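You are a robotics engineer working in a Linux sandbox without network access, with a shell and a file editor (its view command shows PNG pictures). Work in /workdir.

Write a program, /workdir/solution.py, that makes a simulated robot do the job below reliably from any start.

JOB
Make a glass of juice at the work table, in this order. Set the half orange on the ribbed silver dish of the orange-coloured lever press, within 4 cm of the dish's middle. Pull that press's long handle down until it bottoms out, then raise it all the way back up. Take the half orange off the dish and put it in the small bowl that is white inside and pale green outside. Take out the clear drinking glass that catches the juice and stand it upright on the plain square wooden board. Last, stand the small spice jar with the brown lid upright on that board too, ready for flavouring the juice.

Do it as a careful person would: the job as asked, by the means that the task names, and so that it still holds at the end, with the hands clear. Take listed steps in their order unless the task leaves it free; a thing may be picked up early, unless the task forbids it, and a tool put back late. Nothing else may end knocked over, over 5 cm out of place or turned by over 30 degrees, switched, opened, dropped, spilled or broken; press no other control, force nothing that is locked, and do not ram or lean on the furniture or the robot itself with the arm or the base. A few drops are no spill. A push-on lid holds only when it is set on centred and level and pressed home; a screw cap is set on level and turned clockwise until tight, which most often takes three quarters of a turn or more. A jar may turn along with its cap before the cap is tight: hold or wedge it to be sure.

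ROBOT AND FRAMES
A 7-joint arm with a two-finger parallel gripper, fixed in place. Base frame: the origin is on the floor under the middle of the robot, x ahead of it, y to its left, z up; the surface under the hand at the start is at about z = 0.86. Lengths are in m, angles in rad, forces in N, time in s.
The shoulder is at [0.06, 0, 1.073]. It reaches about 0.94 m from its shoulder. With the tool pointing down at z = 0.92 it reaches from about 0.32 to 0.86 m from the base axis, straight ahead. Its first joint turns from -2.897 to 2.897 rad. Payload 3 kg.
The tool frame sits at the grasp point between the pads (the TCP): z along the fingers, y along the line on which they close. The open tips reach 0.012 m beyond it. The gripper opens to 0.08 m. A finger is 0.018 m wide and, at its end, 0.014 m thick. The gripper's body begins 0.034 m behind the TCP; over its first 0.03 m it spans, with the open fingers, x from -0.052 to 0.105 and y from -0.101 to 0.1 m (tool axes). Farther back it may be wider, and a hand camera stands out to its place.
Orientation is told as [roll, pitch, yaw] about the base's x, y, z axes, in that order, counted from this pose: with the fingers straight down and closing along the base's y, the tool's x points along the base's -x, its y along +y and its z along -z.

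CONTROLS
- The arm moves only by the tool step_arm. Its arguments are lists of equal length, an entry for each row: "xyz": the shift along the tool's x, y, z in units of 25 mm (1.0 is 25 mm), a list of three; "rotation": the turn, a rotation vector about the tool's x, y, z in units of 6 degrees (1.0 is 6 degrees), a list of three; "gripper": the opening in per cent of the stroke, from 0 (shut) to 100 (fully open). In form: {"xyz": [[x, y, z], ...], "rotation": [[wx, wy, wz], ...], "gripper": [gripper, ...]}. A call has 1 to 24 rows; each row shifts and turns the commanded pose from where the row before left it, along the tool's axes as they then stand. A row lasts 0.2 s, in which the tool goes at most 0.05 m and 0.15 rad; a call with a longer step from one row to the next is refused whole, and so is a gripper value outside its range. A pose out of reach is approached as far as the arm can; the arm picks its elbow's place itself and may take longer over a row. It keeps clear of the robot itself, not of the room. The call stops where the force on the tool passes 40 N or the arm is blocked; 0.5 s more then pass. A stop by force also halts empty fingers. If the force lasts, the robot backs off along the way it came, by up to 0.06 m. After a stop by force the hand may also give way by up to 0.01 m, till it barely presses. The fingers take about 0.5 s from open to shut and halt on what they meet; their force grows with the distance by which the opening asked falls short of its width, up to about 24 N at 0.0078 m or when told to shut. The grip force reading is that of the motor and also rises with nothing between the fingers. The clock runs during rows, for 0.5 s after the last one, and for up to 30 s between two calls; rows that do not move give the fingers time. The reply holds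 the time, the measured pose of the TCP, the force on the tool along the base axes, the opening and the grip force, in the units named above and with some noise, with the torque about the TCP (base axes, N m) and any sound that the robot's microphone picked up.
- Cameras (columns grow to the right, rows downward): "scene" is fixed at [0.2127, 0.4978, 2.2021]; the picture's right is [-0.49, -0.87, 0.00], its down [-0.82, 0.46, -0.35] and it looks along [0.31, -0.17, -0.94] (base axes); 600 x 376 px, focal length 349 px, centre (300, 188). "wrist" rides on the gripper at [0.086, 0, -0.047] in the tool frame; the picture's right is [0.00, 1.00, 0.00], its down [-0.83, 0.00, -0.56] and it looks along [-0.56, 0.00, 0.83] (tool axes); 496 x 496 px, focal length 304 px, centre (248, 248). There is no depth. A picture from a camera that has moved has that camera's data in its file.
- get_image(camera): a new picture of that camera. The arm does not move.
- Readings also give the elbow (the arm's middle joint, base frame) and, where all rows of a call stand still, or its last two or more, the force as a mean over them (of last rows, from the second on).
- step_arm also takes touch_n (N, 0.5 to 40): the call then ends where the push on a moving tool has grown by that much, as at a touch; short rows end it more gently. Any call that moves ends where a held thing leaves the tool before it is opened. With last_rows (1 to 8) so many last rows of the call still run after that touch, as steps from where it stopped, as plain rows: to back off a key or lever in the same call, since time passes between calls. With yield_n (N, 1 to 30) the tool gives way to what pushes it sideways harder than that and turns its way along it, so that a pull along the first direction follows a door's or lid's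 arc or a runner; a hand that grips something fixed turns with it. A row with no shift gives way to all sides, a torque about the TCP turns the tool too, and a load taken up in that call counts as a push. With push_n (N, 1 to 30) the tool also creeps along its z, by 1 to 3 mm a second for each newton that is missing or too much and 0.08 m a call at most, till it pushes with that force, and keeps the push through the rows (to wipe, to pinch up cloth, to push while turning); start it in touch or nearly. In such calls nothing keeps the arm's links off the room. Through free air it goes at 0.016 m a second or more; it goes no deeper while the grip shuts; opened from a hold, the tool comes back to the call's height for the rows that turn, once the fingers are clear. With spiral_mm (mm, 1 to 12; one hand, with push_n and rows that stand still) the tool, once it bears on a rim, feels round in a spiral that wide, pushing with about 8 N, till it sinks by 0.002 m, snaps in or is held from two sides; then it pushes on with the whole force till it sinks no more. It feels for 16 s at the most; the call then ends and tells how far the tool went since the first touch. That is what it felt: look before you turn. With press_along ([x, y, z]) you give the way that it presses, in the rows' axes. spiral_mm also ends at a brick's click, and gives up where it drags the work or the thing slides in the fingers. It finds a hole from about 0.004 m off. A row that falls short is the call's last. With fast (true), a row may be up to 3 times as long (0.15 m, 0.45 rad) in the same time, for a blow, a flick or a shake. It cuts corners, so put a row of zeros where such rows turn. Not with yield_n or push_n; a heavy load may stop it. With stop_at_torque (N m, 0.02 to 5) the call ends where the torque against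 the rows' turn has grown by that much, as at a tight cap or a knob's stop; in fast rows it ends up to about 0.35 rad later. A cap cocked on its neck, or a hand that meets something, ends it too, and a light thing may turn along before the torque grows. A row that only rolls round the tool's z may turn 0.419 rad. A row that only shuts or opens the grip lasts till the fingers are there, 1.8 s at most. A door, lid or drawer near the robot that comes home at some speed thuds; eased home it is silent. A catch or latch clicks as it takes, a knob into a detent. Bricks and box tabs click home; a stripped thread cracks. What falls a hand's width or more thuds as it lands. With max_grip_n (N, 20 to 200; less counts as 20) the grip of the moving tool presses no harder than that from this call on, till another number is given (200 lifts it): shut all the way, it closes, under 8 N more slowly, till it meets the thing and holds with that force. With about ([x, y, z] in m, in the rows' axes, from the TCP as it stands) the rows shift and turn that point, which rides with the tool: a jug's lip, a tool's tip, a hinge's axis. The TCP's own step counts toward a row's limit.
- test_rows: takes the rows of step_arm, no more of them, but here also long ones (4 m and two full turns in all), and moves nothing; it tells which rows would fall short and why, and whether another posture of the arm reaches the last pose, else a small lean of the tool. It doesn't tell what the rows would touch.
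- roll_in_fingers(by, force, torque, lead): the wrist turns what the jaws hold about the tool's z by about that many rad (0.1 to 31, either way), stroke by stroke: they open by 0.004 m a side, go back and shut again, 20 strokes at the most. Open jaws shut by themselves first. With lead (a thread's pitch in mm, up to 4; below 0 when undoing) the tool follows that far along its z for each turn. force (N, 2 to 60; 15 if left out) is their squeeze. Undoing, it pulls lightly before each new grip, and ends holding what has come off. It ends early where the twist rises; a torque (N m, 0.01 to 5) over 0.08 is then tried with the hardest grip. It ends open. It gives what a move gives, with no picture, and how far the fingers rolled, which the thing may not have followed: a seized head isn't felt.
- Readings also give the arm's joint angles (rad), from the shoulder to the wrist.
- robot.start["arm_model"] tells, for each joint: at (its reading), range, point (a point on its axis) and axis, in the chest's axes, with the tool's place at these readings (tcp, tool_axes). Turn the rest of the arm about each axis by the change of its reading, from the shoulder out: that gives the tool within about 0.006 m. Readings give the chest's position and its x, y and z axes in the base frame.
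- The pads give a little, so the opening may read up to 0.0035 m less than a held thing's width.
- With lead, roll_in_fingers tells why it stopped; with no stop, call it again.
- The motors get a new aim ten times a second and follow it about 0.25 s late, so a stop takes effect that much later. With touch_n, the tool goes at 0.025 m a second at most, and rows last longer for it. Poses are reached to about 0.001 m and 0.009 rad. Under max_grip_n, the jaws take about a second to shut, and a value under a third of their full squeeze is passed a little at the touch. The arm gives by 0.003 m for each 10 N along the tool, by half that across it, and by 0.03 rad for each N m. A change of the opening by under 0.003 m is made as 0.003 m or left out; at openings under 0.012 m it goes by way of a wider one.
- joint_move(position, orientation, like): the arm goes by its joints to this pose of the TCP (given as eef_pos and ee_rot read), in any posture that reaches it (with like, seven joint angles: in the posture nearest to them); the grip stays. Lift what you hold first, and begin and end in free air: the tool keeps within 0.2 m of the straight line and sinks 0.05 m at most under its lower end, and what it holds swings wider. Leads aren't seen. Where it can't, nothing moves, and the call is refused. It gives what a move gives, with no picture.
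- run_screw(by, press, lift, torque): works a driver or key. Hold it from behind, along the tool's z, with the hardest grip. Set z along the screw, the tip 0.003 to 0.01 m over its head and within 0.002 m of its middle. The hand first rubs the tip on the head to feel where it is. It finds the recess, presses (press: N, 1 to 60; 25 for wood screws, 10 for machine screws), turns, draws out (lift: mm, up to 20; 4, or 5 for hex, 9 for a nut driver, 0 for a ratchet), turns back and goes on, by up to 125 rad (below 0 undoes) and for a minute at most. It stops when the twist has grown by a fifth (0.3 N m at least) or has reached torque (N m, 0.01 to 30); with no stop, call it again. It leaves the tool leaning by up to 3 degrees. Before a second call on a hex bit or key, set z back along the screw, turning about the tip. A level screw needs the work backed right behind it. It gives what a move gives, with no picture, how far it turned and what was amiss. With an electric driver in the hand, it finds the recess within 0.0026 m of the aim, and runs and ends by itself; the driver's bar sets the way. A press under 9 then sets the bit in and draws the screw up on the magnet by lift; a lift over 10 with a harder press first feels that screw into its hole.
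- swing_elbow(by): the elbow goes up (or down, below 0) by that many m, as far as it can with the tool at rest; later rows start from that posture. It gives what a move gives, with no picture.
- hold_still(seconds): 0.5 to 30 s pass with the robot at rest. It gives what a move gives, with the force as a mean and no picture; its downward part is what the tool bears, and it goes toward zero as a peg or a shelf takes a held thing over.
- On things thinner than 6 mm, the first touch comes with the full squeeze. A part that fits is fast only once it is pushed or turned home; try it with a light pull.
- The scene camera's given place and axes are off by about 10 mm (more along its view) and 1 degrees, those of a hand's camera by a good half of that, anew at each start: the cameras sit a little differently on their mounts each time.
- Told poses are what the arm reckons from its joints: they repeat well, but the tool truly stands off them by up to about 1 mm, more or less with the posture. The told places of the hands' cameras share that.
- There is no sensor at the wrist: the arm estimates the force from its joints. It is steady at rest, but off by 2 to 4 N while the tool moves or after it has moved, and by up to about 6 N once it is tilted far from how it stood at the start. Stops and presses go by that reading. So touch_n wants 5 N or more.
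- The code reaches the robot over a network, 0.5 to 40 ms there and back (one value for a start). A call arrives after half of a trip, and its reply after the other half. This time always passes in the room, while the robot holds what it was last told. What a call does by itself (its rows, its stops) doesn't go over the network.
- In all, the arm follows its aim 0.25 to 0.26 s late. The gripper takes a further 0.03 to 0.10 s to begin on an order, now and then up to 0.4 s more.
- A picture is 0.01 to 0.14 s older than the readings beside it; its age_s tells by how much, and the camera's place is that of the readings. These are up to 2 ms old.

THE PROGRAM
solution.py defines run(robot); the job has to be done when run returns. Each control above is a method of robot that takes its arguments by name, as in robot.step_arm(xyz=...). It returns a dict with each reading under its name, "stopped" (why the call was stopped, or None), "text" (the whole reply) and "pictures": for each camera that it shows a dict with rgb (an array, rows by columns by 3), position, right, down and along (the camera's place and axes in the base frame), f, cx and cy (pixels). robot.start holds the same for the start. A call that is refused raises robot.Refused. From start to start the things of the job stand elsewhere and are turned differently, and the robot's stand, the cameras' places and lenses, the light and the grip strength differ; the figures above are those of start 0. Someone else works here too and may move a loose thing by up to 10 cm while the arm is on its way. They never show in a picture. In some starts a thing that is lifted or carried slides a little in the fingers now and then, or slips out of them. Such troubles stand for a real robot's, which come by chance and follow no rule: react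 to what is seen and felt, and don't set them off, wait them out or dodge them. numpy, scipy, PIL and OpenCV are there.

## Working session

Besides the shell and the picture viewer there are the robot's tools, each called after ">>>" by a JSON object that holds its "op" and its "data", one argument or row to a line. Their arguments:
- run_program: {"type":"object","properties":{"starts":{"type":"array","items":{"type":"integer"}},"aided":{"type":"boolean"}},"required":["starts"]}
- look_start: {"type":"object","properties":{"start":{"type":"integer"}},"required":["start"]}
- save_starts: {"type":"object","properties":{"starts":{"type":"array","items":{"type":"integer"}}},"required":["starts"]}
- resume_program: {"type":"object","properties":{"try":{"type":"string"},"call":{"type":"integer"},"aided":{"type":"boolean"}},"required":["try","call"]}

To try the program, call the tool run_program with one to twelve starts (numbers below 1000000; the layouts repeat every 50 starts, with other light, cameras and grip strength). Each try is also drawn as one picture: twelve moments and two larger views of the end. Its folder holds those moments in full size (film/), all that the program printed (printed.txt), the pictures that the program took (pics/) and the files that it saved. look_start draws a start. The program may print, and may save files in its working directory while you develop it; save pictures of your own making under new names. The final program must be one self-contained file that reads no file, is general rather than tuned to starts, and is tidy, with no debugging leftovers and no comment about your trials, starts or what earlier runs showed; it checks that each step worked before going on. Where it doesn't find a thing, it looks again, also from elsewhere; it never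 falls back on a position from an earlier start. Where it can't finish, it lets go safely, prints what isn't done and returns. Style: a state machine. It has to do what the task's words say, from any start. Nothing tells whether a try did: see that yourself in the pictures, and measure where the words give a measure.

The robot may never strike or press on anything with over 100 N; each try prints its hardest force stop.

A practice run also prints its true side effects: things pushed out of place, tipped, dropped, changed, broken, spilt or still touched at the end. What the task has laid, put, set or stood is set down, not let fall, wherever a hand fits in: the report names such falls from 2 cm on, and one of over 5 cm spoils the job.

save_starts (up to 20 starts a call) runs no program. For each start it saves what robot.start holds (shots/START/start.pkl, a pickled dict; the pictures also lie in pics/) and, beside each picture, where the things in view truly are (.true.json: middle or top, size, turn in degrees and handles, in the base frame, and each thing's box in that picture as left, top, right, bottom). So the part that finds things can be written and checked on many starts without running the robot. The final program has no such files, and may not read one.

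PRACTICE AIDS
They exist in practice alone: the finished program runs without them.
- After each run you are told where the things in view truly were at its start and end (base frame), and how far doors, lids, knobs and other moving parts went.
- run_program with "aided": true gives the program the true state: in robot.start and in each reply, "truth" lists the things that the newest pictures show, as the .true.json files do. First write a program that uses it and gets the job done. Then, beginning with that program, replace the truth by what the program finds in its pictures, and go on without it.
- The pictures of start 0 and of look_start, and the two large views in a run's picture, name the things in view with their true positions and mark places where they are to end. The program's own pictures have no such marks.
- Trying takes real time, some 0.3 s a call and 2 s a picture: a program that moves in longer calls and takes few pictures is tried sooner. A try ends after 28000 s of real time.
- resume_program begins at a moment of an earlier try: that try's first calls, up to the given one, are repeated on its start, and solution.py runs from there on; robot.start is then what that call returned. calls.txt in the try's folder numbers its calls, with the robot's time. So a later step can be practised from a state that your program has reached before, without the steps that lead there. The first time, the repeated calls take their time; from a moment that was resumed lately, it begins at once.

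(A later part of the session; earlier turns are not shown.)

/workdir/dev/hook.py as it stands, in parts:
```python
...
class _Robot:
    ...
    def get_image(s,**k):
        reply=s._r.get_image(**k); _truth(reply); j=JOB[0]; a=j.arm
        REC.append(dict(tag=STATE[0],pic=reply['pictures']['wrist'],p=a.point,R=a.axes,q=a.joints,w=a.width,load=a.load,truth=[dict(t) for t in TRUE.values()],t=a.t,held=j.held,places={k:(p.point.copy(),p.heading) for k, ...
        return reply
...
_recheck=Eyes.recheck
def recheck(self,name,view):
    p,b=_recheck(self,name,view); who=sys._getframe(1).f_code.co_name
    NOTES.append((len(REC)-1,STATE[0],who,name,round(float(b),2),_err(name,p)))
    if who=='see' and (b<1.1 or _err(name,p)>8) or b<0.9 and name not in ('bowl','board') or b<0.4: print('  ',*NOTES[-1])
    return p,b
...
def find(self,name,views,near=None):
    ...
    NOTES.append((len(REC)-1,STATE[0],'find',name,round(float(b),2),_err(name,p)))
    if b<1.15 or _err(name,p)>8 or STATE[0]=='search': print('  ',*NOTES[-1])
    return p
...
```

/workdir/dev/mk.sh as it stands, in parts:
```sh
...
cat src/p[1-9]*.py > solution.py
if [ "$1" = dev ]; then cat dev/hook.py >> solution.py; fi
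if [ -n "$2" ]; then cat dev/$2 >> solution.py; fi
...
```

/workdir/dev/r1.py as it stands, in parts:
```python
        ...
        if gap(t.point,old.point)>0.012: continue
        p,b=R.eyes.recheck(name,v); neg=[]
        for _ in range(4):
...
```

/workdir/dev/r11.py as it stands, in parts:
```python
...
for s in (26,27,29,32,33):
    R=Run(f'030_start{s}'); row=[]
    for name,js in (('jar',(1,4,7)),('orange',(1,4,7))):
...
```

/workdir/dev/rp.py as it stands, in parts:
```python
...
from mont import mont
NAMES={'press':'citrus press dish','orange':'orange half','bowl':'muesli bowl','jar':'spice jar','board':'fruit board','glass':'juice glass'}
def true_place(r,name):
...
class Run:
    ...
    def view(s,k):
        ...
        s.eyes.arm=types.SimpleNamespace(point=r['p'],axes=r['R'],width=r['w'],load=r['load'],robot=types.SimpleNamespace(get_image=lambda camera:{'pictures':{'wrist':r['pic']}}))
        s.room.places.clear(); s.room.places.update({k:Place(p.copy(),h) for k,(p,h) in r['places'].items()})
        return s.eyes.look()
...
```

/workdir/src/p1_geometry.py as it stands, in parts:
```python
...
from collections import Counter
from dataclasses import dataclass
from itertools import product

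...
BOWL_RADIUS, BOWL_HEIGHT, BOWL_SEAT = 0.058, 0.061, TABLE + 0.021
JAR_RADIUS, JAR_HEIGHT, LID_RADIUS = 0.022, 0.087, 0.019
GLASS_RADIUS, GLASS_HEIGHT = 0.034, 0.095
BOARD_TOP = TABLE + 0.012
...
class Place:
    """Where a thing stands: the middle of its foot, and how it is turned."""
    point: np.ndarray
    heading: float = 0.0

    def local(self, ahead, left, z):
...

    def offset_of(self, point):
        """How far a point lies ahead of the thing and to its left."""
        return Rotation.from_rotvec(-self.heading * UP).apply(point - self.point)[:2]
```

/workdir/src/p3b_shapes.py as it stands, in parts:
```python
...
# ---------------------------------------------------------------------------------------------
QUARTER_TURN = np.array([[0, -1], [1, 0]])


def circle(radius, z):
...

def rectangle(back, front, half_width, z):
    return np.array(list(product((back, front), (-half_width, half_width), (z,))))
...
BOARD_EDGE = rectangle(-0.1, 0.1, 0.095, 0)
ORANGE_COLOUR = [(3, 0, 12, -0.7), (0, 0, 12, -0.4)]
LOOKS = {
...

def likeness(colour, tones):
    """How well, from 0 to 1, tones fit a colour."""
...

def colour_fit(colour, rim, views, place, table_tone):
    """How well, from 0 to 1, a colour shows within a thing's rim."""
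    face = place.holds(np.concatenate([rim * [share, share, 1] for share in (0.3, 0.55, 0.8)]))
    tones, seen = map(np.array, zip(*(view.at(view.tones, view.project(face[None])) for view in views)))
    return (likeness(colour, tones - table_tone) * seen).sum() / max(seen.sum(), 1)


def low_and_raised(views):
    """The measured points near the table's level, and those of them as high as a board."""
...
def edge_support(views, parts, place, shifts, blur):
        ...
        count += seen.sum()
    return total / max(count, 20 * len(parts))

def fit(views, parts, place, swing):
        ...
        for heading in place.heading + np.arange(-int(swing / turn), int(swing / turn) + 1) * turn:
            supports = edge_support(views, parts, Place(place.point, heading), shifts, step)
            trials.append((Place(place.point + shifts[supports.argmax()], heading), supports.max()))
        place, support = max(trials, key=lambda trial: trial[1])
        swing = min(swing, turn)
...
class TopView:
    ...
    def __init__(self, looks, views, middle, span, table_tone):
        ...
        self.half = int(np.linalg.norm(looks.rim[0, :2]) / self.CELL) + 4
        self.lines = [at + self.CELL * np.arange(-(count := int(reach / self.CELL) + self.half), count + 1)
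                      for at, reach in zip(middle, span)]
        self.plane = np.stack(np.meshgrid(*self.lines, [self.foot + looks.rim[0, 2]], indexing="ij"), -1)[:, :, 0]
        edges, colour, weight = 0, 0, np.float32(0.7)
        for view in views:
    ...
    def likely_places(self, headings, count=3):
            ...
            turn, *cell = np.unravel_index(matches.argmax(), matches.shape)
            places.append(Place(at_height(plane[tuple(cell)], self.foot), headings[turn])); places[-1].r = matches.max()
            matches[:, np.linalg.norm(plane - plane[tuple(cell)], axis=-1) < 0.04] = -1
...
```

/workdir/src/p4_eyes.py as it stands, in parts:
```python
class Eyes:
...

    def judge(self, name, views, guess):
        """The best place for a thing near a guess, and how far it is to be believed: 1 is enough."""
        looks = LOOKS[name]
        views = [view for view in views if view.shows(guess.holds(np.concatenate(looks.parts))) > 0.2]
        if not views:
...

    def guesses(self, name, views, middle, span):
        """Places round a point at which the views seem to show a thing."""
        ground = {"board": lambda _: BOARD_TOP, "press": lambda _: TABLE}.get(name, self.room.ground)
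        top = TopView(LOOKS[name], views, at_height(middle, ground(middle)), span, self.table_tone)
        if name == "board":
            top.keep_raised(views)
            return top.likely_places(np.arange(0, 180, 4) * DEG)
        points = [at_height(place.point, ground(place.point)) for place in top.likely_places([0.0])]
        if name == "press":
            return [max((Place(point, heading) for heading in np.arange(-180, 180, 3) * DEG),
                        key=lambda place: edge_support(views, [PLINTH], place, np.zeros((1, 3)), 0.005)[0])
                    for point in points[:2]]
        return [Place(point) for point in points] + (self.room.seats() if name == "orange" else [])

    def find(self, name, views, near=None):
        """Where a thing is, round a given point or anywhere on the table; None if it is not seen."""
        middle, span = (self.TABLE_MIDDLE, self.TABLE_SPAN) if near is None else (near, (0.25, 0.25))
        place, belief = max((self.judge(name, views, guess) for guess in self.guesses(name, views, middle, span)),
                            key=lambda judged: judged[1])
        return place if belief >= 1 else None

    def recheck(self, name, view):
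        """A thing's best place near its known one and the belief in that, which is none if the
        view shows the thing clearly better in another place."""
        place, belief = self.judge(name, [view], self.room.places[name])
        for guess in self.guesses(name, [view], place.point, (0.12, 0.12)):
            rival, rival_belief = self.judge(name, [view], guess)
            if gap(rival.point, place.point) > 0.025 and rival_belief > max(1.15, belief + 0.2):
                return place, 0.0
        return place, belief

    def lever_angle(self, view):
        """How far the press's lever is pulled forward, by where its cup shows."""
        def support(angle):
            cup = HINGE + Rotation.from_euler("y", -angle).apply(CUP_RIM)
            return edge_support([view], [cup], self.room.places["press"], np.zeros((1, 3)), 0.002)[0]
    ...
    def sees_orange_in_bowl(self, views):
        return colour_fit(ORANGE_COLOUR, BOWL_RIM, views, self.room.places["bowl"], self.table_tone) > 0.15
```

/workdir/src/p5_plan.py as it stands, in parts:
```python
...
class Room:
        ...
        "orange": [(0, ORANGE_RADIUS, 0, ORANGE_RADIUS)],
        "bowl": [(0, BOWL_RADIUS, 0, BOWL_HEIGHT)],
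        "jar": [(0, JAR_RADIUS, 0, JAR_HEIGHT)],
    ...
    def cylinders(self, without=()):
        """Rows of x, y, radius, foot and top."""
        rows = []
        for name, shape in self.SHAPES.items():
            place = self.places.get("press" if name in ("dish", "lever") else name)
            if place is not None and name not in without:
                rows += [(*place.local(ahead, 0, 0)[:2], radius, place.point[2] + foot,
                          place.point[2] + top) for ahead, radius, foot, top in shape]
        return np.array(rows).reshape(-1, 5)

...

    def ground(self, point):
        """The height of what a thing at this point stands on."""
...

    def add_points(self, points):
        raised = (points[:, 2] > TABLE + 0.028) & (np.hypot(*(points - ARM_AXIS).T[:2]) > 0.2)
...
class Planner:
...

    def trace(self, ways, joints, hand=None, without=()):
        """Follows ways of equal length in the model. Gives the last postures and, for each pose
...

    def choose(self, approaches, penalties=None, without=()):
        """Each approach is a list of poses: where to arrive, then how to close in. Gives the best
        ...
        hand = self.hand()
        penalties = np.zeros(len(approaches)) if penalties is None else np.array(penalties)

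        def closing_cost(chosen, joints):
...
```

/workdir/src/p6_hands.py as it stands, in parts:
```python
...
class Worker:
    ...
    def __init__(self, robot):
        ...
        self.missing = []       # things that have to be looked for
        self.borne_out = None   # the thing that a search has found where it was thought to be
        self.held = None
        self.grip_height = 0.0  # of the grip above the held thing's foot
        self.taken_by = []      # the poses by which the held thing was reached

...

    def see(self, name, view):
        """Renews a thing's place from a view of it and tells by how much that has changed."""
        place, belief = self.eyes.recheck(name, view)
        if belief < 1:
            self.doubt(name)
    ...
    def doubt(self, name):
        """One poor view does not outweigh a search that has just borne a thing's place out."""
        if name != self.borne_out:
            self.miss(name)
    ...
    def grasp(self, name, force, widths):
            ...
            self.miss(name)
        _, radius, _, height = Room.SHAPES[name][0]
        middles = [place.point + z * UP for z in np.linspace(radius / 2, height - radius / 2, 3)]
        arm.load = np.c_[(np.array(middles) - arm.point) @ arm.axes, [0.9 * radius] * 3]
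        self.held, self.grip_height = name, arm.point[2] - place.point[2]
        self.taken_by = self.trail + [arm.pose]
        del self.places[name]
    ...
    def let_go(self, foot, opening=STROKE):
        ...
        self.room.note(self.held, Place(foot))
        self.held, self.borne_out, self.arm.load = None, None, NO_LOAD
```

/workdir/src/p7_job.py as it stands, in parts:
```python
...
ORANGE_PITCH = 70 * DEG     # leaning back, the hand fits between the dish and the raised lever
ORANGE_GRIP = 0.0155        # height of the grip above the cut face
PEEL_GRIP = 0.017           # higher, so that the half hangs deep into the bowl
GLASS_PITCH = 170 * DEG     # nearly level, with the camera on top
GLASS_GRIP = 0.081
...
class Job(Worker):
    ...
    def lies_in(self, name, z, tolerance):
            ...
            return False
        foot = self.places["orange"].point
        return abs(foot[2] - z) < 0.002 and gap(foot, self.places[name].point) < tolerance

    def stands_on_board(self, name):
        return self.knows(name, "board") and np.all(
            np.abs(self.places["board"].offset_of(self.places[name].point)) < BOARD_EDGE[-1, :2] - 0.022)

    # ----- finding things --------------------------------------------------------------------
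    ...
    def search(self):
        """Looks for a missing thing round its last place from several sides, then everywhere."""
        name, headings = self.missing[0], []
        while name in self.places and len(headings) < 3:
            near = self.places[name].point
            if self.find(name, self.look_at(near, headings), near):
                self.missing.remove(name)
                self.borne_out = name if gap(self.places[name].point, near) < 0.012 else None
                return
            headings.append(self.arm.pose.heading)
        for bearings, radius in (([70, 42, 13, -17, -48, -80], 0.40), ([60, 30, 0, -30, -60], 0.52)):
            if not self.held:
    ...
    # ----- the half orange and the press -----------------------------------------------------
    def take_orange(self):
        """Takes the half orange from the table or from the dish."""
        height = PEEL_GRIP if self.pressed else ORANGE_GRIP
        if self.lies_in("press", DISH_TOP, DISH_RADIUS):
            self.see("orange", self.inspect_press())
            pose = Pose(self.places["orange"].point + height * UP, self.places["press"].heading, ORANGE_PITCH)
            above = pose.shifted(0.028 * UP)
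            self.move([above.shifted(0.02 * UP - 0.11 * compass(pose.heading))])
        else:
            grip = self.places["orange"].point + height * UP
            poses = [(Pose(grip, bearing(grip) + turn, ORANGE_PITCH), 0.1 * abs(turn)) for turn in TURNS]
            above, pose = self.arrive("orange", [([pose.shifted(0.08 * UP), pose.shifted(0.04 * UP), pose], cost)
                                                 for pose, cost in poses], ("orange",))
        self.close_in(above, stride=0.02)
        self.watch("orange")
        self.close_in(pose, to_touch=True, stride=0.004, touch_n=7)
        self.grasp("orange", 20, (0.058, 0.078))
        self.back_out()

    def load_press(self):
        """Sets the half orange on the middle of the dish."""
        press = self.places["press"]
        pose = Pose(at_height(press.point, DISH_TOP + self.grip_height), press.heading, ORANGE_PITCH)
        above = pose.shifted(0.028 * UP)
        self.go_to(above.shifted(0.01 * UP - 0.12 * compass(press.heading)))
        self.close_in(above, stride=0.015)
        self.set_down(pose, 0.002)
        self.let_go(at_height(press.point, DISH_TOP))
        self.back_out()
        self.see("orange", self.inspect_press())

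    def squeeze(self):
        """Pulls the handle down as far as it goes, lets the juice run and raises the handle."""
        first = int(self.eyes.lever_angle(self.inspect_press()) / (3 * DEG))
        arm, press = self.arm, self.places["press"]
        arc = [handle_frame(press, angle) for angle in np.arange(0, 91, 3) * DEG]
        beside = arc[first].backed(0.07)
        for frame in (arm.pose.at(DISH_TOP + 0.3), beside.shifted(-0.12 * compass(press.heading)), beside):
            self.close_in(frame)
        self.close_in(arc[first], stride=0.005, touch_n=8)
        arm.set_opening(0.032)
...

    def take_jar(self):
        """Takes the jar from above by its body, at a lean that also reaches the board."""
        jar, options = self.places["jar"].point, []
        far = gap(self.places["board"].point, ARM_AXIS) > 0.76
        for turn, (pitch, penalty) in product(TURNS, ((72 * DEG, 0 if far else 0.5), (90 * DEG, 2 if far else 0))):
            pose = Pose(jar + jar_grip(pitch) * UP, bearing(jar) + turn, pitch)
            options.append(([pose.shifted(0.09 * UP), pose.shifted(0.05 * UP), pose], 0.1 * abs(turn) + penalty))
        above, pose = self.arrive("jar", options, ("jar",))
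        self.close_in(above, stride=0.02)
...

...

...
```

View /workdir/pics/m.png

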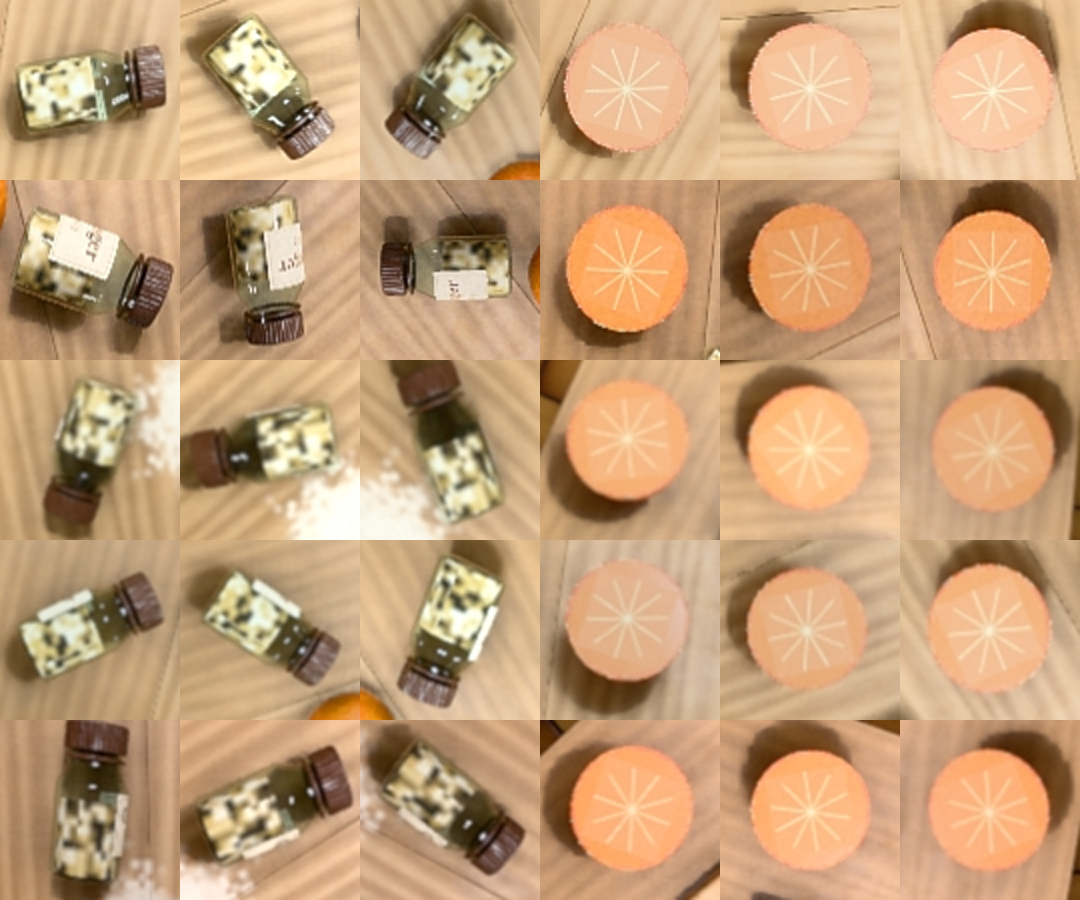

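```bash
cd /workdir/dev; python - <<'E'
from ed import sub
p='src/p1_geometry.py'
sub(p,"from dataclasses import dataclass\n","from dataclasses import dataclass, replace\n")
sub(p,'''    """Where a thing stands: the middle of its foot, and how it is turned."""
    point: np.ndarray
    heading: float = 0.0
''','''    """Where a thing stands: the middle of its foot, and how it is turned. A fallen half orange
    lies cut face up; a fallen jar has its lid over the point and its foot toward the heading."""
    point: np.ndarray
    heading: float = 0.0
    fallen: bool = False

    def kind(self, name):
        return f"fallen {name}" if self.fallen else name
''')
sub(p,'''    def offset_of(self, point):
        """How far a point lies ahead of the thing and to its left."""
        return Rotation.from_rotvec(-self.heading * UP).apply(point - self.point)[:2]
''','''    def covers(self, corners, points, margin=0.0):
        """Whether points lie over a rectangle of a thing that stands here."""
        offsets = Rotation.from_rotvec(-self.heading * UP).apply(points - self.point)[..., :2]
        return np.all((corners[0, :2] + margin < offsets) & (offsets < corners[-1, :2] - margin), -1)
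''')
sub(p,"JAR_RADIUS, JAR_HEIGHT, LID_RADIUS = 0.022, 0.087, 0.019\n","JAR_RADIUS, JAR_HEIGHT = 0.022, 0.087\nLID_RADIUS, LID_MIDDLE = 0.019, 0.079\n")

p='src/p3b_shapes.py'
sub(p,'''def rectangle(back''','''def toppled(points):
    """Points of the standing jar, as they are on the fallen one."""
    return np.c_[LID_MIDDLE - points[:, 2], points[:, 1], JAR_RADIUS + points[:, 0]]


def rectangle(back''')
s=open('/workdir/'+p).read(); a=s.index("ORANGE_COLOUR ="); b=s.index("def likeness")
s=s[:a]+'''FACE_UP = DOME * [1, 1, -1] + ORANGE_RADIUS * UP
LYING_LID = toppled(turned_body((0.0185, 0.072), (0.018, JAR_HEIGHT)))
LYING_BODY = toppled(turned_body((JAR_RADIUS, 0.001), (0.0213, 0.055), (0.015, 0.068)))
ORANGE_COLOUR = [(3, 0, 12, -0.7), (0, 0, 12, -0.4)]
LID_COLOUR = [(-3, -3, 0, -1), (-0.7, -6, 14, -0.4)]
LOOKS = {
    "orange": Looks(circle(ORANGE_RADIUS, 0.012), [DOME], ORANGE_COLOUR, 0.42),
    "bowl": Looks(BOWL_RIM, [BOWL_RIM, BOWL_BODY], [(0, -8, 0, -1.6), (3, 0, 0, 1.5)], 0.38),
    "jar": Looks(LID_TOP, [LID_TOP, JAR_BODY], LID_COLOUR, 0.32),
    "glass": Looks(GLASS_RIM, [GLASS_RIM, GLASS_BODY], [(0, 0, 0, 1)], 0.33),
    "press": Looks(DISH_RIM, [DISH_RIM, PLINTH, PLINTH_LABEL], [(0, -8, 0, -2.2)], 0.3, 3 * DEG),
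    "board": Looks(BOARD_EDGE, [BOARD_EDGE], [(0, 8, 0, 2.4), (-3, 0, -12, 1.5)], 0.28, 3 * DEG),
    "fallen orange": Looks(FACE_UP[:48], [FACE_UP[:48], FACE_UP], [(0, 0, 16, -0.5), (3, 0, 0, 1)], 0.4),
    "fallen jar": Looks(circle(0.011, 0.035), [LYING_LID, LYING_BODY], LID_COLOUR, 0.36, 10 * DEG),
}


'''+s[b:]
open('/workdir/'+p,'w').write(s)
sub(p,"""            supports = edge_support(views, parts, Place(place.point, heading), shifts, step)
            trials.append((Place(place.point + shifts[supports.argmax()], heading), supports.max()))
""","""            turned = replace(place, heading=heading)
            supports = edge_support(views, parts, turned, shifts, step)
            trials.append((replace(turned, point=place.point + shifts[supports.argmax()]), supports.max()))
""")
sub(p,"; places[-1].r = matches.max()","")
sub(p,"""        self.lines = [at + self.CELL * np.arange(-(count := int(reach / self.CELL) + self.half), count + 1)
                      for at, reach in zip(middle, span)]
        self.plane = np.stack(np.meshgrid(*self.lines, [self.foot + looks.rim[0, 2]], indexing="ij"), -1)[:, :, 0]
""","""        counts = [int(reach / self.CELL) + self.half for reach in span]
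        self.lines = [at + self.CELL * np.arange(-count, count + 1) for at, count in zip(middle, counts)]
        level = [self.foot + looks.rim[0, 2]]
        self.plane = np.stack(np.meshgrid(*self.lines, level, indexing="ij"), -1)[:, :, 0]
""")

p='src/p4_eyes.py'
s=open('/workdir/'+p).read(); a=s.index("    def guesses("); b=s.index("    def lever_angle")
s=s[:a]+'''    def guesses(self, name, views, middle, span):
        """Places round a given one at which the views seem to show a thing."""
        looks = LOOKS[middle.kind(name)]
        ground = {"board": lambda _: BOARD_TOP, "press": lambda _: TABLE}.get(name, self.room.ground)
        top = TopView(looks, views, at_height(middle.point, ground(middle.point)), span, self.table_tone)
        if name == "board":
            top.keep_raised(views)
            return top.likely_places(np.arange(0, 180, 4) * DEG)
        points = [at_height(place.point, ground(place.point)) for place in top.likely_places([0.0])]
        points += self.room.seats() if name == "orange" else []
        headings = np.arange(-180, 180, 3) * DEG if looks.swing else [0.0]
        return [max((Place(point, heading, middle.fallen) for heading in headings),
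                    key=lambda place: edge_support(views, looks.parts[1:2], place, NO_SHIFT, 0.005)[0])
                for point in points]

    def find(self, name, views, near=None):
        """Where a thing is, round its known place or anywhere on the table; None if it is not seen."""
        middle, span = (Place(self.TABLE_MIDDLE), self.TABLE_SPAN) if near is None else (near, (0.25, 0.25))
        guesses = [near] if near else []
        for fallen in (False, True) if f"fallen {name}" in LOOKS else (False,):
            guesses += self.guesses(name, views, replace(middle, fallen=fallen), span)
        place, belief = max((self.judge(name, views, guess) for guess in guesses), key=lambda judged: judged[1])
        return place if belief >= 1 else None

    def recheck(self, name, views):
        """A thing's best place near its known one and the belief in that, which is none if the
        views show the thing clearly better in another place."""
        place, belief = self.judge(name, views, self.room.places[name])
        for guess in self.guesses(name, views, place, (0.12, 0.12)):
            rival, rival_belief = self.judge(name, views, guess)
            if gap(rival.point, place.point) > 0.025 and rival_belief > max(1.15, belief + 0.2):
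                return place, 0.0
        return place, belief

'''+s[b:]
s=s.replace("        looks = LOOKS[name]\n","        looks = LOOKS[guess.kind(name)]\n").replace("np.zeros((1, 3))","NO_SHIFT")
open('/workdir/'+p,'w').write(s)
sub('src/p3b_shapes.py',"QUARTER_TURN = np.array([[0, -1], [1, 0]])\n","QUARTER_TURN = np.array([[0, -1], [1, 0]])\nNO_SHIFT = np.zeros((1, 3))\n")
sub('src/p3b_shapes.py',"return total / max(count, 20 * len(parts))","return total / max(count, 20 * len(parts), 1)")

p='src/p5_plan.py'
sub(p,'''        "bowl": [(0, BOWL''','''        "fallen orange": [(0, ORANGE_RADIUS, 0, ORANGE_RADIUS)],
        "fallen jar": [(ahead, JAR_RADIUS, 0, 2 * JAR_RADIUS) for ahead in (0.01, 0.035, 0.06)],
        "bowl": [(0, BOWL''')
s=open('/workdir/'+p).read(); a=s.index("        rows = []\n        for name, shape"); b=s.index("        return np.array(rows).reshape(-1, 5)")
s=s[:a]+'''        rows = []
        for name, place in self.places.items():
            for part in {"press": ("press", "dish", "lever"), "board": ()}.get(name, (name,)):
                if part not in without:
                    rows += [(*place.local(ahead, 0, 0)[:2], radius, place.point[2] + foot, place.point[2] + top)
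                             for ahead, radius, foot, top in self.SHAPES[place.kind(part)]]
'''+s[b:]
a=s.index("    def ground("); b=s.index("    def add_points")
s=s[:a]+'''    def ground(self, points):
        """The height of what a thing at each point stands on."""
        heights = np.full(points.shape[:-1], TABLE)
        for name, corners, top in (("press", PLINTH, PLINTH_TOP), ("board", BOARD_EDGE, BOARD_TOP)):
            if name in self.places:
                heights = np.where(self.places[name].covers(corners, points), top, heights)
        return heights[()]

    def seats(self):
        """Where the foot of the half orange is when it lies on the dish or in the bowl."""
        return [at_height(self.places[name].point, z)
                for name, z in (("press", DISH_TOP), ("bowl", BOWL_SEAT)) if name in self.places]

'''+s[b:]
open('/workdir/'+p,'w').write(s)
sub(p,'''    def trace(self''','''    def scrapes(self, pose):
        """Whether the hand behind the fingers would meet the table, the plinth or the board."""
        body = hand_spheres(0)[4:]
        centres = pose.point + body[:, :3] @ pose.axes.T
        return np.any(centres[:, 2] - body[:, 3] < self.room.ground(centres) + 0.006)

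    def trace(self''')
sub(p,'''    def choose(self, approaches, penalties=None, without=()):''','''    def choose(self, approaches, penalties, without):''')
sub(p,'''        penalties = np.zeros(len(approaches)) if penalties is None else np.array(penalties)
''','''        penalties = np.array(penalties) + [100 * self.scrapes(approach[-1]) for approach in approaches]
''')

p='src/p6_hands.py'
sub(p,'''        self.borne_out = None   # the thing that a search has found where it was thought to be
        self.held = None
        self.grip_height = 0.0  # of the grip above the held thing's foot
''','''        self.borne_out = set()  # things that a search has found where they were thought to be
        self.held = None
        self.level_pitch = 0.0  # the hand's pitch at which the held thing is the right way up
        self.grip_height = 0.0  # of the grip above the held thing's foot, at that pitch
''')
sub(p,'''    def see(self, name, view):
        """Renews a thing's place from a view of it and tells by how much that has changed."""
        place, belief = self.eyes.recheck(name, view)
''','''    def see(self, name, *views):
        """Renews a thing's place from views of it and tells by how much that has changed."""
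        place, belief = self.eyes.recheck(name, views)
''')
sub(p,"self.eyes.recheck(name, view)","self.eyes.recheck(name, [view])")
sub(p,"if name != self.borne_out:","if name not in self.borne_out:")
sub(p,'''        _, radius, _, height = Room.SHAPES[name][0]
        middles = [place.point + z * UP for z in np.linspace(radius / 2, height - radius / 2, 3)]
        arm.load = np.c_[(np.array(middles) - arm.point) @ arm.axes, [0.9 * radius] * 3]
        self.held, self.grip_height = name, arm.point[2] - place.point[2]
''','''        arm.load = np.array([(*(place.holds([ahead, 0, z]) - arm.point) @ arm.axes, 0.9 * radius)
                             for ahead, radius, _, top in Room.SHAPES[place.kind(name)]
                             for z in np.linspace(radius / 2, top - radius / 2, 3)])
        self.held, self.level_pitch, self.grip_height = name, arm.pose.pitch, arm.point[2] - place.point[2]
''')
sub(p,"self.held, self.borne_out, self.arm.load = None, None, NO_LOAD","self.held, self.borne_out, self.arm.load = None, set(), NO_LOAD")

p='src/p7_job.py'
sub(p,'''ORANGE_GRIP = 0.0155        # height of the grip above the cut face
PEEL_GRIP = 0.017           # higher, so that the half hangs deep into the bowl
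''','''ORANGE_GRIP = 0.0155        # height of the grip above the cut face
PEEL_GRIP = 0.017           # higher on the pressed half, so that it hangs deep into the bowl
''')
sub(p,'''        foot = self.places["orange"].point
        return abs(foot[2] - z) < 0.002 and gap(foot, self.places[name].point) < tolerance
''','''        orange = self.places["orange"]
        return (abs(orange.point[2] - z) < 0.002 and gap(orange.point, self.places[name].point) < tolerance
                and (name == "bowl" or not orange.fallen))
''')
sub(p,'''        return self.knows(name, "board") and np.all(
            np.abs(self.places["board"].offset_of(self.places[name].point)) < BOARD_EDGE[-1, :2] - 0.022)
''','''        return (self.knows(name, "board") and not self.places[name].fallen
                and self.places["board"].covers(BOARD_EDGE, self.places[name].point, margin=0.022))
''')
sub(p,'''            near = self.places[name].point
            if self.find(name, self.look_at(near, headings), near):
                self.missing.remove(name)
                self.borne_out = name if gap(self.places[name].point, near) < 0.012 else None
                return
''','''            near = self.places[name]
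            if self.find(name, self.look_at(near.point, headings), near):
                self.missing.remove(name)
                if gap(self.places[name].point, near.point) < 0.012:
                    self.borne_out.add(name)
                return
''')
sub(p,'''        name, headings = self.missing[0], []
''','''        name, headings = self.missing[0], []
        self.borne_out.discard(name)
''')
s=open('/workdir/'+p).read(); a=s.index("    def take_orange("); b=s.index("    def squeeze(")
s=s[:a]+'''    def take_orange(self):
        """Takes the half orange from the dish, or from wherever else it lies."""
        height = PEEL_GRIP if self.pressed else ORANGE_GRIP
        if self.lies_in("press", DISH_TOP, DISH_RADIUS):
            self.see("orange", self.inspect_press())
            pose = Pose(self.places["orange"].point + height * UP, self.places["press"].heading, ORANGE_PITCH)
            above = pose.shifted(0.028 * UP)
            self.move([above.shifted(0.02 * UP - 0.11 * compass(pose.heading))])
        else:
            above, pose = self.arrive("orange", self.orange_approaches(height), ("orange",))
        fallen = self.places["orange"].fallen
        self.close_in(above, stride=0.02)
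        self.watch("orange")
        self.close_in(pose, to_touch=True, stride=0.004, touch_n=7)
        self.grasp("orange", 20, (0.058, 0.078))
        if fallen:
            self.level_pitch, self.grip_height = pose.pitch - np.pi, ORANGE_RADIUS - self.grip_height
        self.back_out()

    def orange_approaches(self, height):
        """From above where there is room, else from the side. A half that lies cut face up and
        has yet to be pressed is taken at a low angle, so that the wrist can turn it over."""
        orange, options = self.places["orange"], []
        pitches = {70: 0, 100: 1.5, 125: 2}
        if orange.fallen:
            height, pitches = ORANGE_RADIUS - 0.002, {150: 2, **(pitches if self.pressed else {})}
        for turn, (pitch, penalty) in product(TURNS, pitches.items()):
            pose = Pose(orange.point + height * UP, bearing(orange.point) + turn, pitch * DEG)
            pose = pose.backed(0.003 if pitch == 150 else 0)
            penalty += 0.1 * abs(turn)
            options.append(([pose.shifted(0.08 * UP), pose.shifted(0.04 * UP), pose], penalty))
            if pitch > 120:
                options.append(([pose.backed(0.11), pose.backed(0.06), pose], penalty + 0.2))
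        return options

    def load_press(self):
        """Sets the half orange on the middle of the dish. If the hand cannot hold it level there,
        it is set on its edge, from where it settles on its cut face."""
        press, pitch = self.places["press"], np.clip(self.level_pitch, 20 * DEG, ORANGE_PITCH)
        tilt = abs(pitch - self.level_pitch)
        height = self.grip_height * np.cos(tilt) + ORANGE_RADIUS * np.sin(tilt)
        pose = Pose(at_height(press.point, DISH_TOP + height), press.heading, pitch)
        above = pose.shifted(0.028 * UP)
        self.go_to(above.shifted(0.01 * UP - 0.12 * compass(press.heading)))
        self.close_in(above, stride=0.015)
        self.set_down(pose, 0.002)
        self.let_go(at_height(press.point, DISH_TOP))
        self.back_out()
        self.see("orange", self.inspect_press())

'''+s[b:]
a=s.index("    def take_jar("); b=s.index("    def stand_jar(")
s=s[:a]+'''    def take_jar(self):
        """Takes the jar by its body, at a lean from which it can be stood on the board."""
        jar, poses = self.places["jar"], []
        if jar.fallen:
            for turn, pitch, level in ((0, 70 * DEG, 160 * DEG), (np.pi, 135 * DEG, 45 * DEG)):
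                grip = jar.holds([LID_MIDDLE - jar_grip(level), 0, JAR_RADIUS])
                poses.append((Pose(grip, jar.heading + turn, pitch), 0))
        else:
            far = gap(self.places["board"].point, ARM_AXIS) > 0.76
            for turn, (pitch, penalty) in product(TURNS, {72: 0, 90: 2}.items() if far else {72: 0.5, 90: 0}.items()):
                pose = Pose(jar.point + jar_grip(pitch * DEG) * UP, bearing(jar.point) + turn, pitch * DEG)
                poses.append((pose, penalty + 0.1 * abs(turn)))
        above, pose = self.arrive("jar", [([pose.shifted(0.09 * UP), pose.shifted(0.05 * UP), pose], penalty)
                                          for pose, penalty in poses], ("jar",))
        self.close_in(above, stride=0.02)
        self.watch("jar")
        self.close_in(pose, to_touch=True, stride=0.005, touch_n=7)
        self.grasp("jar", 200, (0.036, 0.05))
        if jar.fallen:
            self.level_pitch += np.pi / 2 * np.sign(np.pi / 2 - pose.pitch)
            self.grip_height = jar_grip(self.level_pitch)
        self.back_out()

'''+s[b:]
s=s.replace("bearing(spot) + turn, self.taken_by[-1].pitch)","bearing(spot) + turn, self.level_pitch)")
open('/workdir/'+p,'w').write(s)
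sub(p,'''        near = self.places["board"].point
        views = self.look_at(near)
        for name in ("board", "glass", "jar"):
            if not self.find(name, views, near):
                self.miss(name)
''','''        views = self.look_at(self.places["board"].point)
        for name in ("board", "glass", "jar"):
            self.see(name, *views)
''')
sub('dev/hook.py',"""def recheck(self,name,view):
    p,b=_recheck(self,name,view);""","""def recheck(self,name,views):
    p,b=_recheck(self,name,views);""")
sub('dev/hook.py',"b<0.9 and name not in ('bowl','board') or b<0.4","b<0.85")
sub('dev/hook.py',"places={k:(p.point.copy(),p.heading) for k,p in j.places.items()}","places={k:(p.point.copy(),p.heading,p.fallen) for k,p in j.places.items()}")
sub('dev/hook.py',"""    if b<1.15 or _err(name,p)>8 or STATE[0]=='search': print('  ',*NOTES[-1])""","""    if b<1.15 or _err(name,p)>8 or STATE[0]=='search': print('  ',*NOTES[-1],'fallen' if p and p.fallen else '')""")
sub('dev/rp.py',"{k:Place(p.copy(),h) for k,(p,h) in r['places'].items()}","{k:Place(p[0].copy(),*p[1:]) for k,p in r['places'].items()}")
E
sed -i 's/recheck(name,v)/recheck(name,[v])/' r1.py
cat > r12.py <<'E'
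from rp import *
import time
for s in (26,27,29,32,33):
    R=Run(f'030_start{s}')
    for name in ('jar','orange'):
        ks=[k for k,r in enumerate(R.rec) if r['tag']=='sample '+name][:9]; out=[]
        for j in (0,3,6):
            V=[R.view(k) for k in ks[j:j+3]]; t={t['name']:t for t in R.rec[ks[j+1]]['truth']}[NAMES[name]]; near=R.room.places[name]
            J=[R.eyes.judge(name,V,g) for f in (False,True) for g in R.eyes.guesses(name,V,replace(near,fallen=f),(0.25,0.25))]
            e=lambda p: gap(p.holds([0.0355*(name=='jar'),0,0]),t['centre'])*1000
            good=[(b,e(p)) for p,b in J if p.fallen and e(p)<8]; bad=max((b,p.fallen,e(p)) for p,b in J if not(p.fallen and e(p)<8))
            out.append('%.2f %.0fmm / %.2f %d %.0f'%(*max(good or [(0,0)]),*bad))
        print(s,name,' | '.join(out))
E
python r12.py
```

```text
26 jar 1.09 3mm / 0.46 1 323 | 0.95 2mm / 0.89 1 262 | 1.04 2mm / 0.29 1 270
26 orange 1.11 2mm / 0.61 0 4 | 1.09 2mm / 0.59 0 262 | 0.99 1mm / 0.55 0 6
27 jar 1.04 2mm / 0.56 1 220 | 0.00 0mm / 0.66 1 228 | 0.00 0mm / 0.93 1 281
27 orange 1.47 2mm / 0.81 0 3 | 1.44 1mm / 0.79 0 1 | 1.40 0mm / 0.99 0 262
29 jar 0.88 2mm / 0.55 1 262 | 0.85 2mm / 0.44 0 28 | 0.00 0mm / 0.56 0 30
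29 orange 1.24 1mm / 0.82 0 12 | 1.35 1mm / 0.75 0 1 | 1.32 1mm / 0.76 0 5
32 jar 1.12 3mm / 0.36 0 249 | 1.05 3mm / 0.54 0 235 | 1.15 4mm / 0.59 0 293
32 orange 1.27 3mm / 0.79 0 12 | 1.28 1mm / 0.74 0 2 | 1.26 0mm / 0.70 0 2
33 jar 1.15 4mm / 0.59 1 249 | 1.10 3mm / 0.52 0 42 | 1.08 2mm / 0.53 0 47
33 orange 1.39 1mm / 0.81 0 1 | 1.35 1mm / 0.81 0 21 | 1.45 1mm / 0.82 0 2
```

```bash
cd /workdir/dev; cat > r13.py <<'E'
from rp import *
S=[]
for s in (26,27,29,32,33):
    R=Run(f'030_start{s}'); ks=[k for k,r in enumerate(R.rec) if r['tag']=='sample jar'][:9]
    V=[R.view(k) for k in ks]; t={t['name']:t for t in R.rec[ks[1]]['truth']}['spice jar']; c=np.array(t['centre'])
    L=LOOKS['fallen jar']
    g=max((Place(at_height(c-0.036*compass(h),TABLE),h,True) for h in np.arange(0,360,3)*DEG),key=lambda p:edge_support(V,L.parts,p,NO_SHIFT,0.003)[0])
    p,sup=fit(V,L.parts,g,L.swing); S.append((V,p)); print(s,round(sup,2),np.round((c-p.point)@compass(p.heading),4))
    if s in (27,29):
        for j in (3,6):
            near=R.room.places['jar']; G=R.eyes.guesses('jar',V[j:j+3],replace(near,fallen=True),(0.25,0.25))
            print('   ',[(round(gap(x.point,p.point)*1000),round(wrapped(x.heading-p.heading)/DEG)) for x in G])
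x=np.array([0.0185,0.072,0.018,0.087,0.022,0.001,0.0213,0.055,0.015,0.068])
sh=0.001*np.array(list(product(range(-2,3),range(-2,3),[0])))
def parts(x): return [toppled(turned_body(x[0:2],x[2:4])),toppled(turned_body(x[4:6],x[6:8],x[8:10]))]
def score(x): return np.mean([edge_support(V[1::3],parts(x),p,sh,0.001).max() for V,p in S])
best=score(x); print(best)
for it in range(3):
    for i in range(len(x)):
        for d in (-0.003,0.003,-0.001,0.001,-0.0005,0.0005):
            y=x.copy(); y[i]+=d; s=score(y)
            if s>best: best,x=s,y
print(best,x)
E
python r13.py
```

```text
26 0.35 0.0374
27 0.34 0.0377
    [(4, -4), (265, -64), (261, 137)]
    [(5, -7), (264, 116), (259, 134)]
29 0.3 0.0371
    [(6, -5), (182, -146), (331, 7)]
    [(5, -5), (328, 10), (148, -155)]
32 0.37 0.038
33 0.39 0.039
0.3479902813929825
0.3720487952869747 [0.0185 0.076  0.018  0.087  0.0225 0.     0.0223 0.0485 0.014  0.0685]
```

```bash
cd /workdir/dev; python - <<'E'
from ed import sub
p='src/p3b_shapes.py'
sub(p,"turned_body((0.0185, 0.072), (0.018, JAR_HEIGHT))","turned_body((0.0185, 0.075), (0.018, JAR_HEIGHT))")
sub(p,"turned_body((JAR_RADIUS, 0.001), (0.0213, 0.055), (0.015, 0.068))","turned_body((0.0223, 0), (0.0223, 0.05), (0.014, 0.068))")
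sub('src/p1_geometry.py',"0.019, 0.079","0.019, 0.081")
E
cat > r14.py <<'E'
from rp import *
ims=[]
for s in (26,27,29,32,33):
    R=Run(f'030_start{s}'); name='jar'
    ks=[k for k,r in enumerate(R.rec) if r['tag']=='sample '+name][:9]; out=[]
    for j in (0,3,6):
        V=[R.view(k) for k in ks[j:j+3]]; t={t['name']:t for t in R.rec[ks[j+1]]['truth']}[NAMES[name]]; near=R.room.places[name]
        J=[R.eyes.judge(name,V,g) for g in R.eyes.guesses(name,V,replace(near,fallen=True),(0.25,0.25))]
        e=lambda p: gap(p.holds([0.038,0,0]),t['centre'])*1000
        for p,b in J:
            if e(p)<20 or b>0.62:
                v=V[1]; T=v.at(v.tones,v.project(p.holds(np.array(list(product(np.linspace(0.02,0.075,8),np.linspace(-0.015,0.015,5),[0.035]))))[None]))[0][0]-R.eyes.table_tone
                print(s,j,'%.2f %.0fmm'%(b,e(p)),np.median(T,0).round(2),T[:,0].std().round(2))
                if e(p)>7:
                    im=v.rgb[:,:,::-1].copy()
                    for part in LOOKS['fallen jar'].parts:
                        for q in v.project(outline(v,p.holds(part),24)[0]): cv2.circle(im,tuple(np.int32(q)),1,(255,0,0),-1)
                    ims.append(cv2.resize(cv2.getRectSubPix(im,(140,140),tuple(map(float,v.project(p.point)))),None,fx=1.5,fy=1.5))
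save(ims,5)
E
python r14.py
```

```text
26 0 1.12 2mm [-0.08 -0.11 -0.11] 0.35
26 3 1.01 2mm [-0.12 -0.11 -0.11] 0.42
26 3 0.84 261mm [-2.08  0.13  0.13] 0.2
26 6 1.06 2mm [-0.24 -0.05 -0.1 ] 0.45
27 0 1.06 2mm [ 0.06 -0.19 -0.14] 0.38
27 3 0.95 3mm [ 0.02 -0.2  -0.13] 0.43
27 6 0.98 3mm [ 0.01 -0.21 -0.14] 0.34
27 6 0.76 284mm [-1.54  1.14  0.36] 0.31
29 0 0.92 2mm [-0.29 -0.06 -0.11] 0.56
29 6 1.03 2mm [-0.22 -0.09 -0.11] 0.61
32 0 1.17 4mm [-0.24 -0.   -0.09] 0.41
32 3 1.11 3mm [-0.28 -0.   -0.1 ] 0.44
32 6 1.16 4mm [-0.18  0.02 -0.09] 0.46
33 0 1.25 3mm [-0.23 -0.07 -0.11] 0.5
33 3 1.19 3mm [-0.13 -0.08 -0.11] 0.49
33 6 1.09 2mm [-0.27 -0.06 -0.11] 0.51
```

View /workdir/pics/m.png

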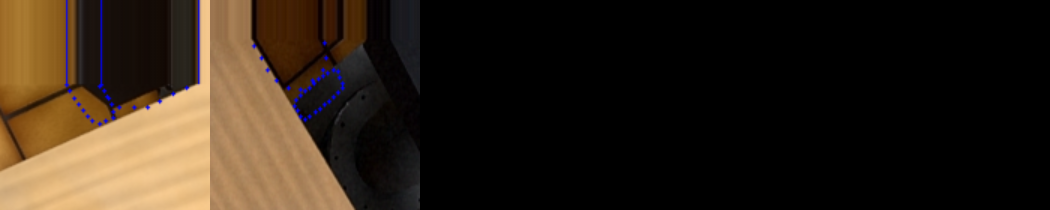

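```bash
cd /workdir/dev; cat > r15.py <<'E'
from rp import *
L=LOOKS['fallen jar']
for s in (26,27,29,32,33):
    R=Run(f'030_start{s}'); name='jar'
    ks=[k for k,r in enumerate(R.rec) if r['tag']=='sample '+name][:9]
    for j in (0,3,6):
        V=[R.view(k) for k in ks[j:j+3]]; t={t['name']:t for t in R.rec[ks[j+1]]['truth']}[NAMES[name]]; near=R.room.places[name]; c=np.array(t['centre'])
        g=min(R.eyes.guesses(name,V,replace(near,fallen=True),(0.25,0.25)),key=lambda g:gap(g.point,c)); h=np.arctan2(*(c-g.point)[1::-1])
        H=np.arange(-180,180,5)*DEG; far=np.abs(wrapped(H-h))>20*DEG; out=[]
        for parts,sh,bl in ((L.parts[1:],NO_SHIFT,0.005),(L.parts[1:],NO_SHIFT,0.003),(L.parts,0.003*np.array(list(product((-1,0,1),(-1,0,1),[0]))),0.003),(L.parts,0.002*np.array(list(product(range(-2,3),range(-2,3),[0]))),0.002)):
            x=np.array([edge_support(V,parts,Place(g.point,a,True),sh,bl).max() for a in H]); out.append('%.2f/%.2f'%(x[~far].max(),x[far].max()))
        print(s,j,round(gap(g.point,c)*1000),out)
E
python r15.py
```

```text
26 0 34 ['0.22/0.09', '0.18/0.11', '0.23/0.12', '0.31/0.20']
26 3 31 ['0.20/0.09', '0.22/0.10', '0.18/0.12', '0.19/0.11']
26 6 34 ['0.15/0.12', '0.18/0.10', '0.23/0.12', '0.30/0.17']
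27 0 35 ['0.29/0.12', '0.27/0.12', '0.34/0.16', '0.36/0.19']
27 3 35 ['0.24/0.17', '0.22/0.13', '0.23/0.14', '0.30/0.16']
27 6 37 ['0.22/0.21', '0.25/0.14', '0.23/0.17', '0.28/0.17']
29 0 38 ['0.28/0.09', '0.27/0.12', '0.31/0.20', '0.33/0.22']
29 3 37 ['0.22/0.24', '0.21/0.22', '0.21/0.19', '0.25/0.19']
29 6 39 ['0.35/0.20', '0.34/0.19', '0.35/0.20', '0.36/0.23']
32 0 34 ['0.23/0.07', '0.21/0.09', '0.30/0.12', '0.37/0.16']
32 3 34 ['0.21/0.07', '0.23/0.09', '0.33/0.11', '0.37/0.14']
32 6 34 ['0.22/0.07', '0.23/0.09', '0.25/0.09', '0.33/0.12']
33 0 37 ['0.18/0.13', '0.22/0.16', '0.30/0.27', '0.42/0.33']
33 3 37 ['0.17/0.11', '0.19/0.12', '0.34/0.24', '0.40/0.31']
33 6 34 ['0.16/0.08', '0.17/0.07', '0.23/0.17', '0.29/0.22']
```

```bash
cd /workdir/dev; python - <<'E'
from ed import sub
p='src/p3b_shapes.py'
sub(p,'''def colour_fit(colour, rim, views, place, table_tone):
    """How well, from 0 to 1, a colour shows within a thing's rim."""
    face = place.holds(np.concatenate([rim * [share, share, 1] for share in (0.3, 0.55, 0.8)]))
    tones, seen = map(np.array, zip(*(view.at(view.tones, view.project(face[None])) for view in views)))
    return (likeness(colour, tones - table_tone) * seen).sum() / max(seen.sum(), 1)


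''','''def within(rim):
    return np.concatenate([rim * [share, share, 1] for share in (0.3, 0.55, 0.8)])


''')
sub(p,'''ORANGE_COLOUR =''','''LYING_SPICE = toppled(np.array(list(product([0.015], (-0.01, 0, 0.01), np.linspace(0.005, 0.06, 8)))))
SPICE_COLOUR = [(0, 0, -16, -0.6), (2, 0, 0, 2)]
ORANGE_COLOUR =''')
sub(p,"(3, 0, 0, 1)], 0.4)","(3, 0, 0, 1)], 0.36)")
sub(p,"LID_COLOUR, 0.36, 10 * DEG)","LID_COLOUR, 0.28, 10 * DEG)")
p='src/p4_eyes.py'
s=open('/workdir/'+p).read(); a=s.index("    def judge("); b=s.index("    def guesses(")
s=s[:a]+'''    def colour_fit(self, colour, points, views):
        """How well, from 0 to 1, the views show a colour at these points."""
        tones, seen = map(np.array, zip(*(view.at(view.tones, view.project(points[None])) for view in views)))
        return (likeness(colour, tones - self.table_tone) * seen).sum() / max(seen.sum(), 1)

    def further_sign(self, name, views, place):
        """From 0 to 1: that the board stands proud of the table, or spice shows in the fallen jar."""
        if name == "board":
            low, raised = ((np.linalg.norm((some - place.point)[:, :2], axis=1) < 0.09).sum()
                           for some in low_and_raised(views))
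            return (raised + 10) / (low + 10)
        if place.kind(name) == "fallen jar":
            return self.colour_fit(SPICE_COLOUR, place.holds(LYING_SPICE), views)
        return 1.0

    def judge(self, name, views, guess, least_shown=0.2):
        """The best place for a thing near a guess, and how far it is to be believed: 1 is enough."""
        looks = LOOKS[guess.kind(name)]
        views = [view for view in views if view.shows(guess.holds(np.concatenate(looks.parts))) > least_shown]
        if not views:
            return guess, 0.0
        place, support = fit(views, looks.parts, guess, looks.swing)
        colour = self.colour_fit(looks.colour, place.holds(within(looks.rim)), views)
        return place, support / looks.support * min(1.0, 0.7 + 0.6 * colour * self.further_sign(name, views, place))

'''+s[b:]
open('/workdir/'+p,'w').write(s)
sub(p,'''        headings = np.arange(-180, 180, 3) * DEG if looks.swing else [0.0]
        return [max((Place(point, heading, middle.fallen) for heading in headings),
                    key=lambda place: edge_support(views, looks.parts[1:2], place, NO_SHIFT, 0.005)[0])
                for point in points]
''','''        if not looks.swing:
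            return [Place(point, 0.0, middle.fallen) for point in points]

        def merit(place):
            return edge_support(views, looks.parts[1:2], place, NO_SHIFT, 0.005)[0] + self.further_sign(name, views, place)
        return [max((Place(point, heading, middle.fallen) for heading in np.arange(-180, 180, 3) * DEG), key=merit)
                for point in points]
''')
sub(p,"place, belief = max((self.judge(name, views, guess) for guess in guesses), key=lambda judged: judged[1])","place, belief = max((self.judge(name, views, guess, 0.6) for guess in guesses), key=lambda judged: judged[1])")
sub(p,'''        return colour_fit(ORANGE_COLOUR, BOWL_RIM, views, self.room.places["bowl"], self.table_tone) > 0.15''','''        return self.colour_fit(ORANGE_COLOUR, self.room.places["bowl"].holds(within(BOWL_RIM)), views) > 0.15''')
sub('src/p3b_shapes.py',"20 * len(parts), 1)","20 * len(parts))")
E
sed -i 's/R.eyes.judge(name,V,g)/R.eyes.judge(name,V,g,0.6)/; s/0.0355\*/0.038*/' r12.py; python r12.py
cat > r16.py <<'E'
# survey regression: true belief, error, best false belief
from rp import *
import time,os
res={}
for d in sys.argv[1:]:
    d=d.split('/')[-1]; R=Run(d); views=[R.view(i) for i in range(15)]; R.room.places.clear(); f=f'st_{d}.pkl'
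    if not os.path.exists(f): pickle.dump([R.eyes.measure_depth(views[3*i:3*i+3]).points.astype(np.float32) for i in range(5)],open(f,'wb'))
    for v,P in zip(views[1::3],pickle.load(open(f,'rb'))): v.points=P.astype(float)
    for name in ("press","board","bowl","orange","jar"):
        t0=time.process_time(); t=true_place(R.rec[14],name)
        J=[R.eyes.judge(name,views,g,0.6) for f in ((False,True) if 'fallen '+name in LOOKS else (False,)) for g in R.eyes.guesses(name,views,Place(Eyes.TABLE_MIDDLE,0,f),Eyes.TABLE_SPAN)]
        ok=lambda p: gap(p.point,t.point)<0.015 and not p.fallen
        b,e,p=max([(b,gap(p.point,t.point)*1000,p) for p,b in J if ok(p)] or [(0,0,t)],key=lambda x:x[0]); R.room.places[name]=p
        n=max([(b,p.fallen) for p,b in J if not ok(p)] or [(0,0)])
        res.setdefault(name,[]).append((b,e,n[0],b-n[0],time.process_time()-t0))
        if b<1.1 or b-n[0]<0.2: print(d,name,np.round([b,e,*n],2))
for k,v in res.items():
    v=np.array(v); print(k,'pos',np.sort(v[:,0])[:3].round(2),'err',v[:,1].max().round(),'neg',np.sort(v[:,2])[-3:].round(2),'margin',v[:,3].min().round(2),'t',v[:,4].mean().round(1))
E
python r16.py ../runs/028_* ../runs/029_* ../runs/030_*
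```

```text
26 jar 1.43 2mm / 0.41 1 292 | 1.30 2mm / 0.77 0 273 | 1.37 2mm / 0.24 1 301
26 orange 1.23 2mm / 0.63 0 285 | 1.21 2mm / 0.55 0 1 | 1.10 1mm / 0.55 0 6
27 jar 1.37 2mm / 0.49 1 221 | 1.22 3mm / 0.55 1 228 | 1.26 3mm / 0.71 1 284
27 orange 1.63 2mm / 0.81 0 3 | 1.60 1mm / 0.79 0 1 | 1.56 0mm / 0.83 0 7
29 jar 1.18 2mm / 0.58 1 266 | 1.17 1mm / 0.46 0 223 | 1.32 2mm / 0.56 0 31
29 orange 1.38 1mm / 0.82 0 12 | 1.50 1mm / 0.75 0 1 | 1.47 1mm / 0.76 0 5
32 jar 1.50 4mm / 0.44 1 159 | 1.42 3mm / 0.54 0 233 | 1.50 4mm / 0.63 0 301
32 orange 1.41 3mm / 0.79 0 12 | 1.42 1mm / 0.74 0 2 | 1.40 0mm / 0.70 0 2
33 jar 1.60 3mm / 0.65 1 335 | 1.53 3mm / 0.91 1 342 | 1.40 2mm / 0.53 0 50
33 orange 1.55 1mm / 0.86 1 14 | 1.50 1mm / 0.81 0 21 | 1.61 1mm / 0.82 0 2
030_start26 board [0.  0.  1.2 0. ]
press pos [1.71 1.74 1.74] err 3.0 neg [0.46 0.53 0.54] margin 1.25 t 2.9
board pos [0.   1.37 1.43] err 5.0 neg [1.2  1.33 1.4 ] margin -1.2 t 7.3
bowl pos [1.73 1.74 1.79] err 4.0 neg [0.53 0.53 0.55] margin 1.2 t 1.2
orange pos [1.4  1.47 1.54] err 2.0 neg [1.26 1.28 1.31] margin 0.32 t 2.5
jar pos [1.29 1.35 1.37] err 3.0 neg [0.64 0.82 0.94] margin 0.53 t 4.0
```

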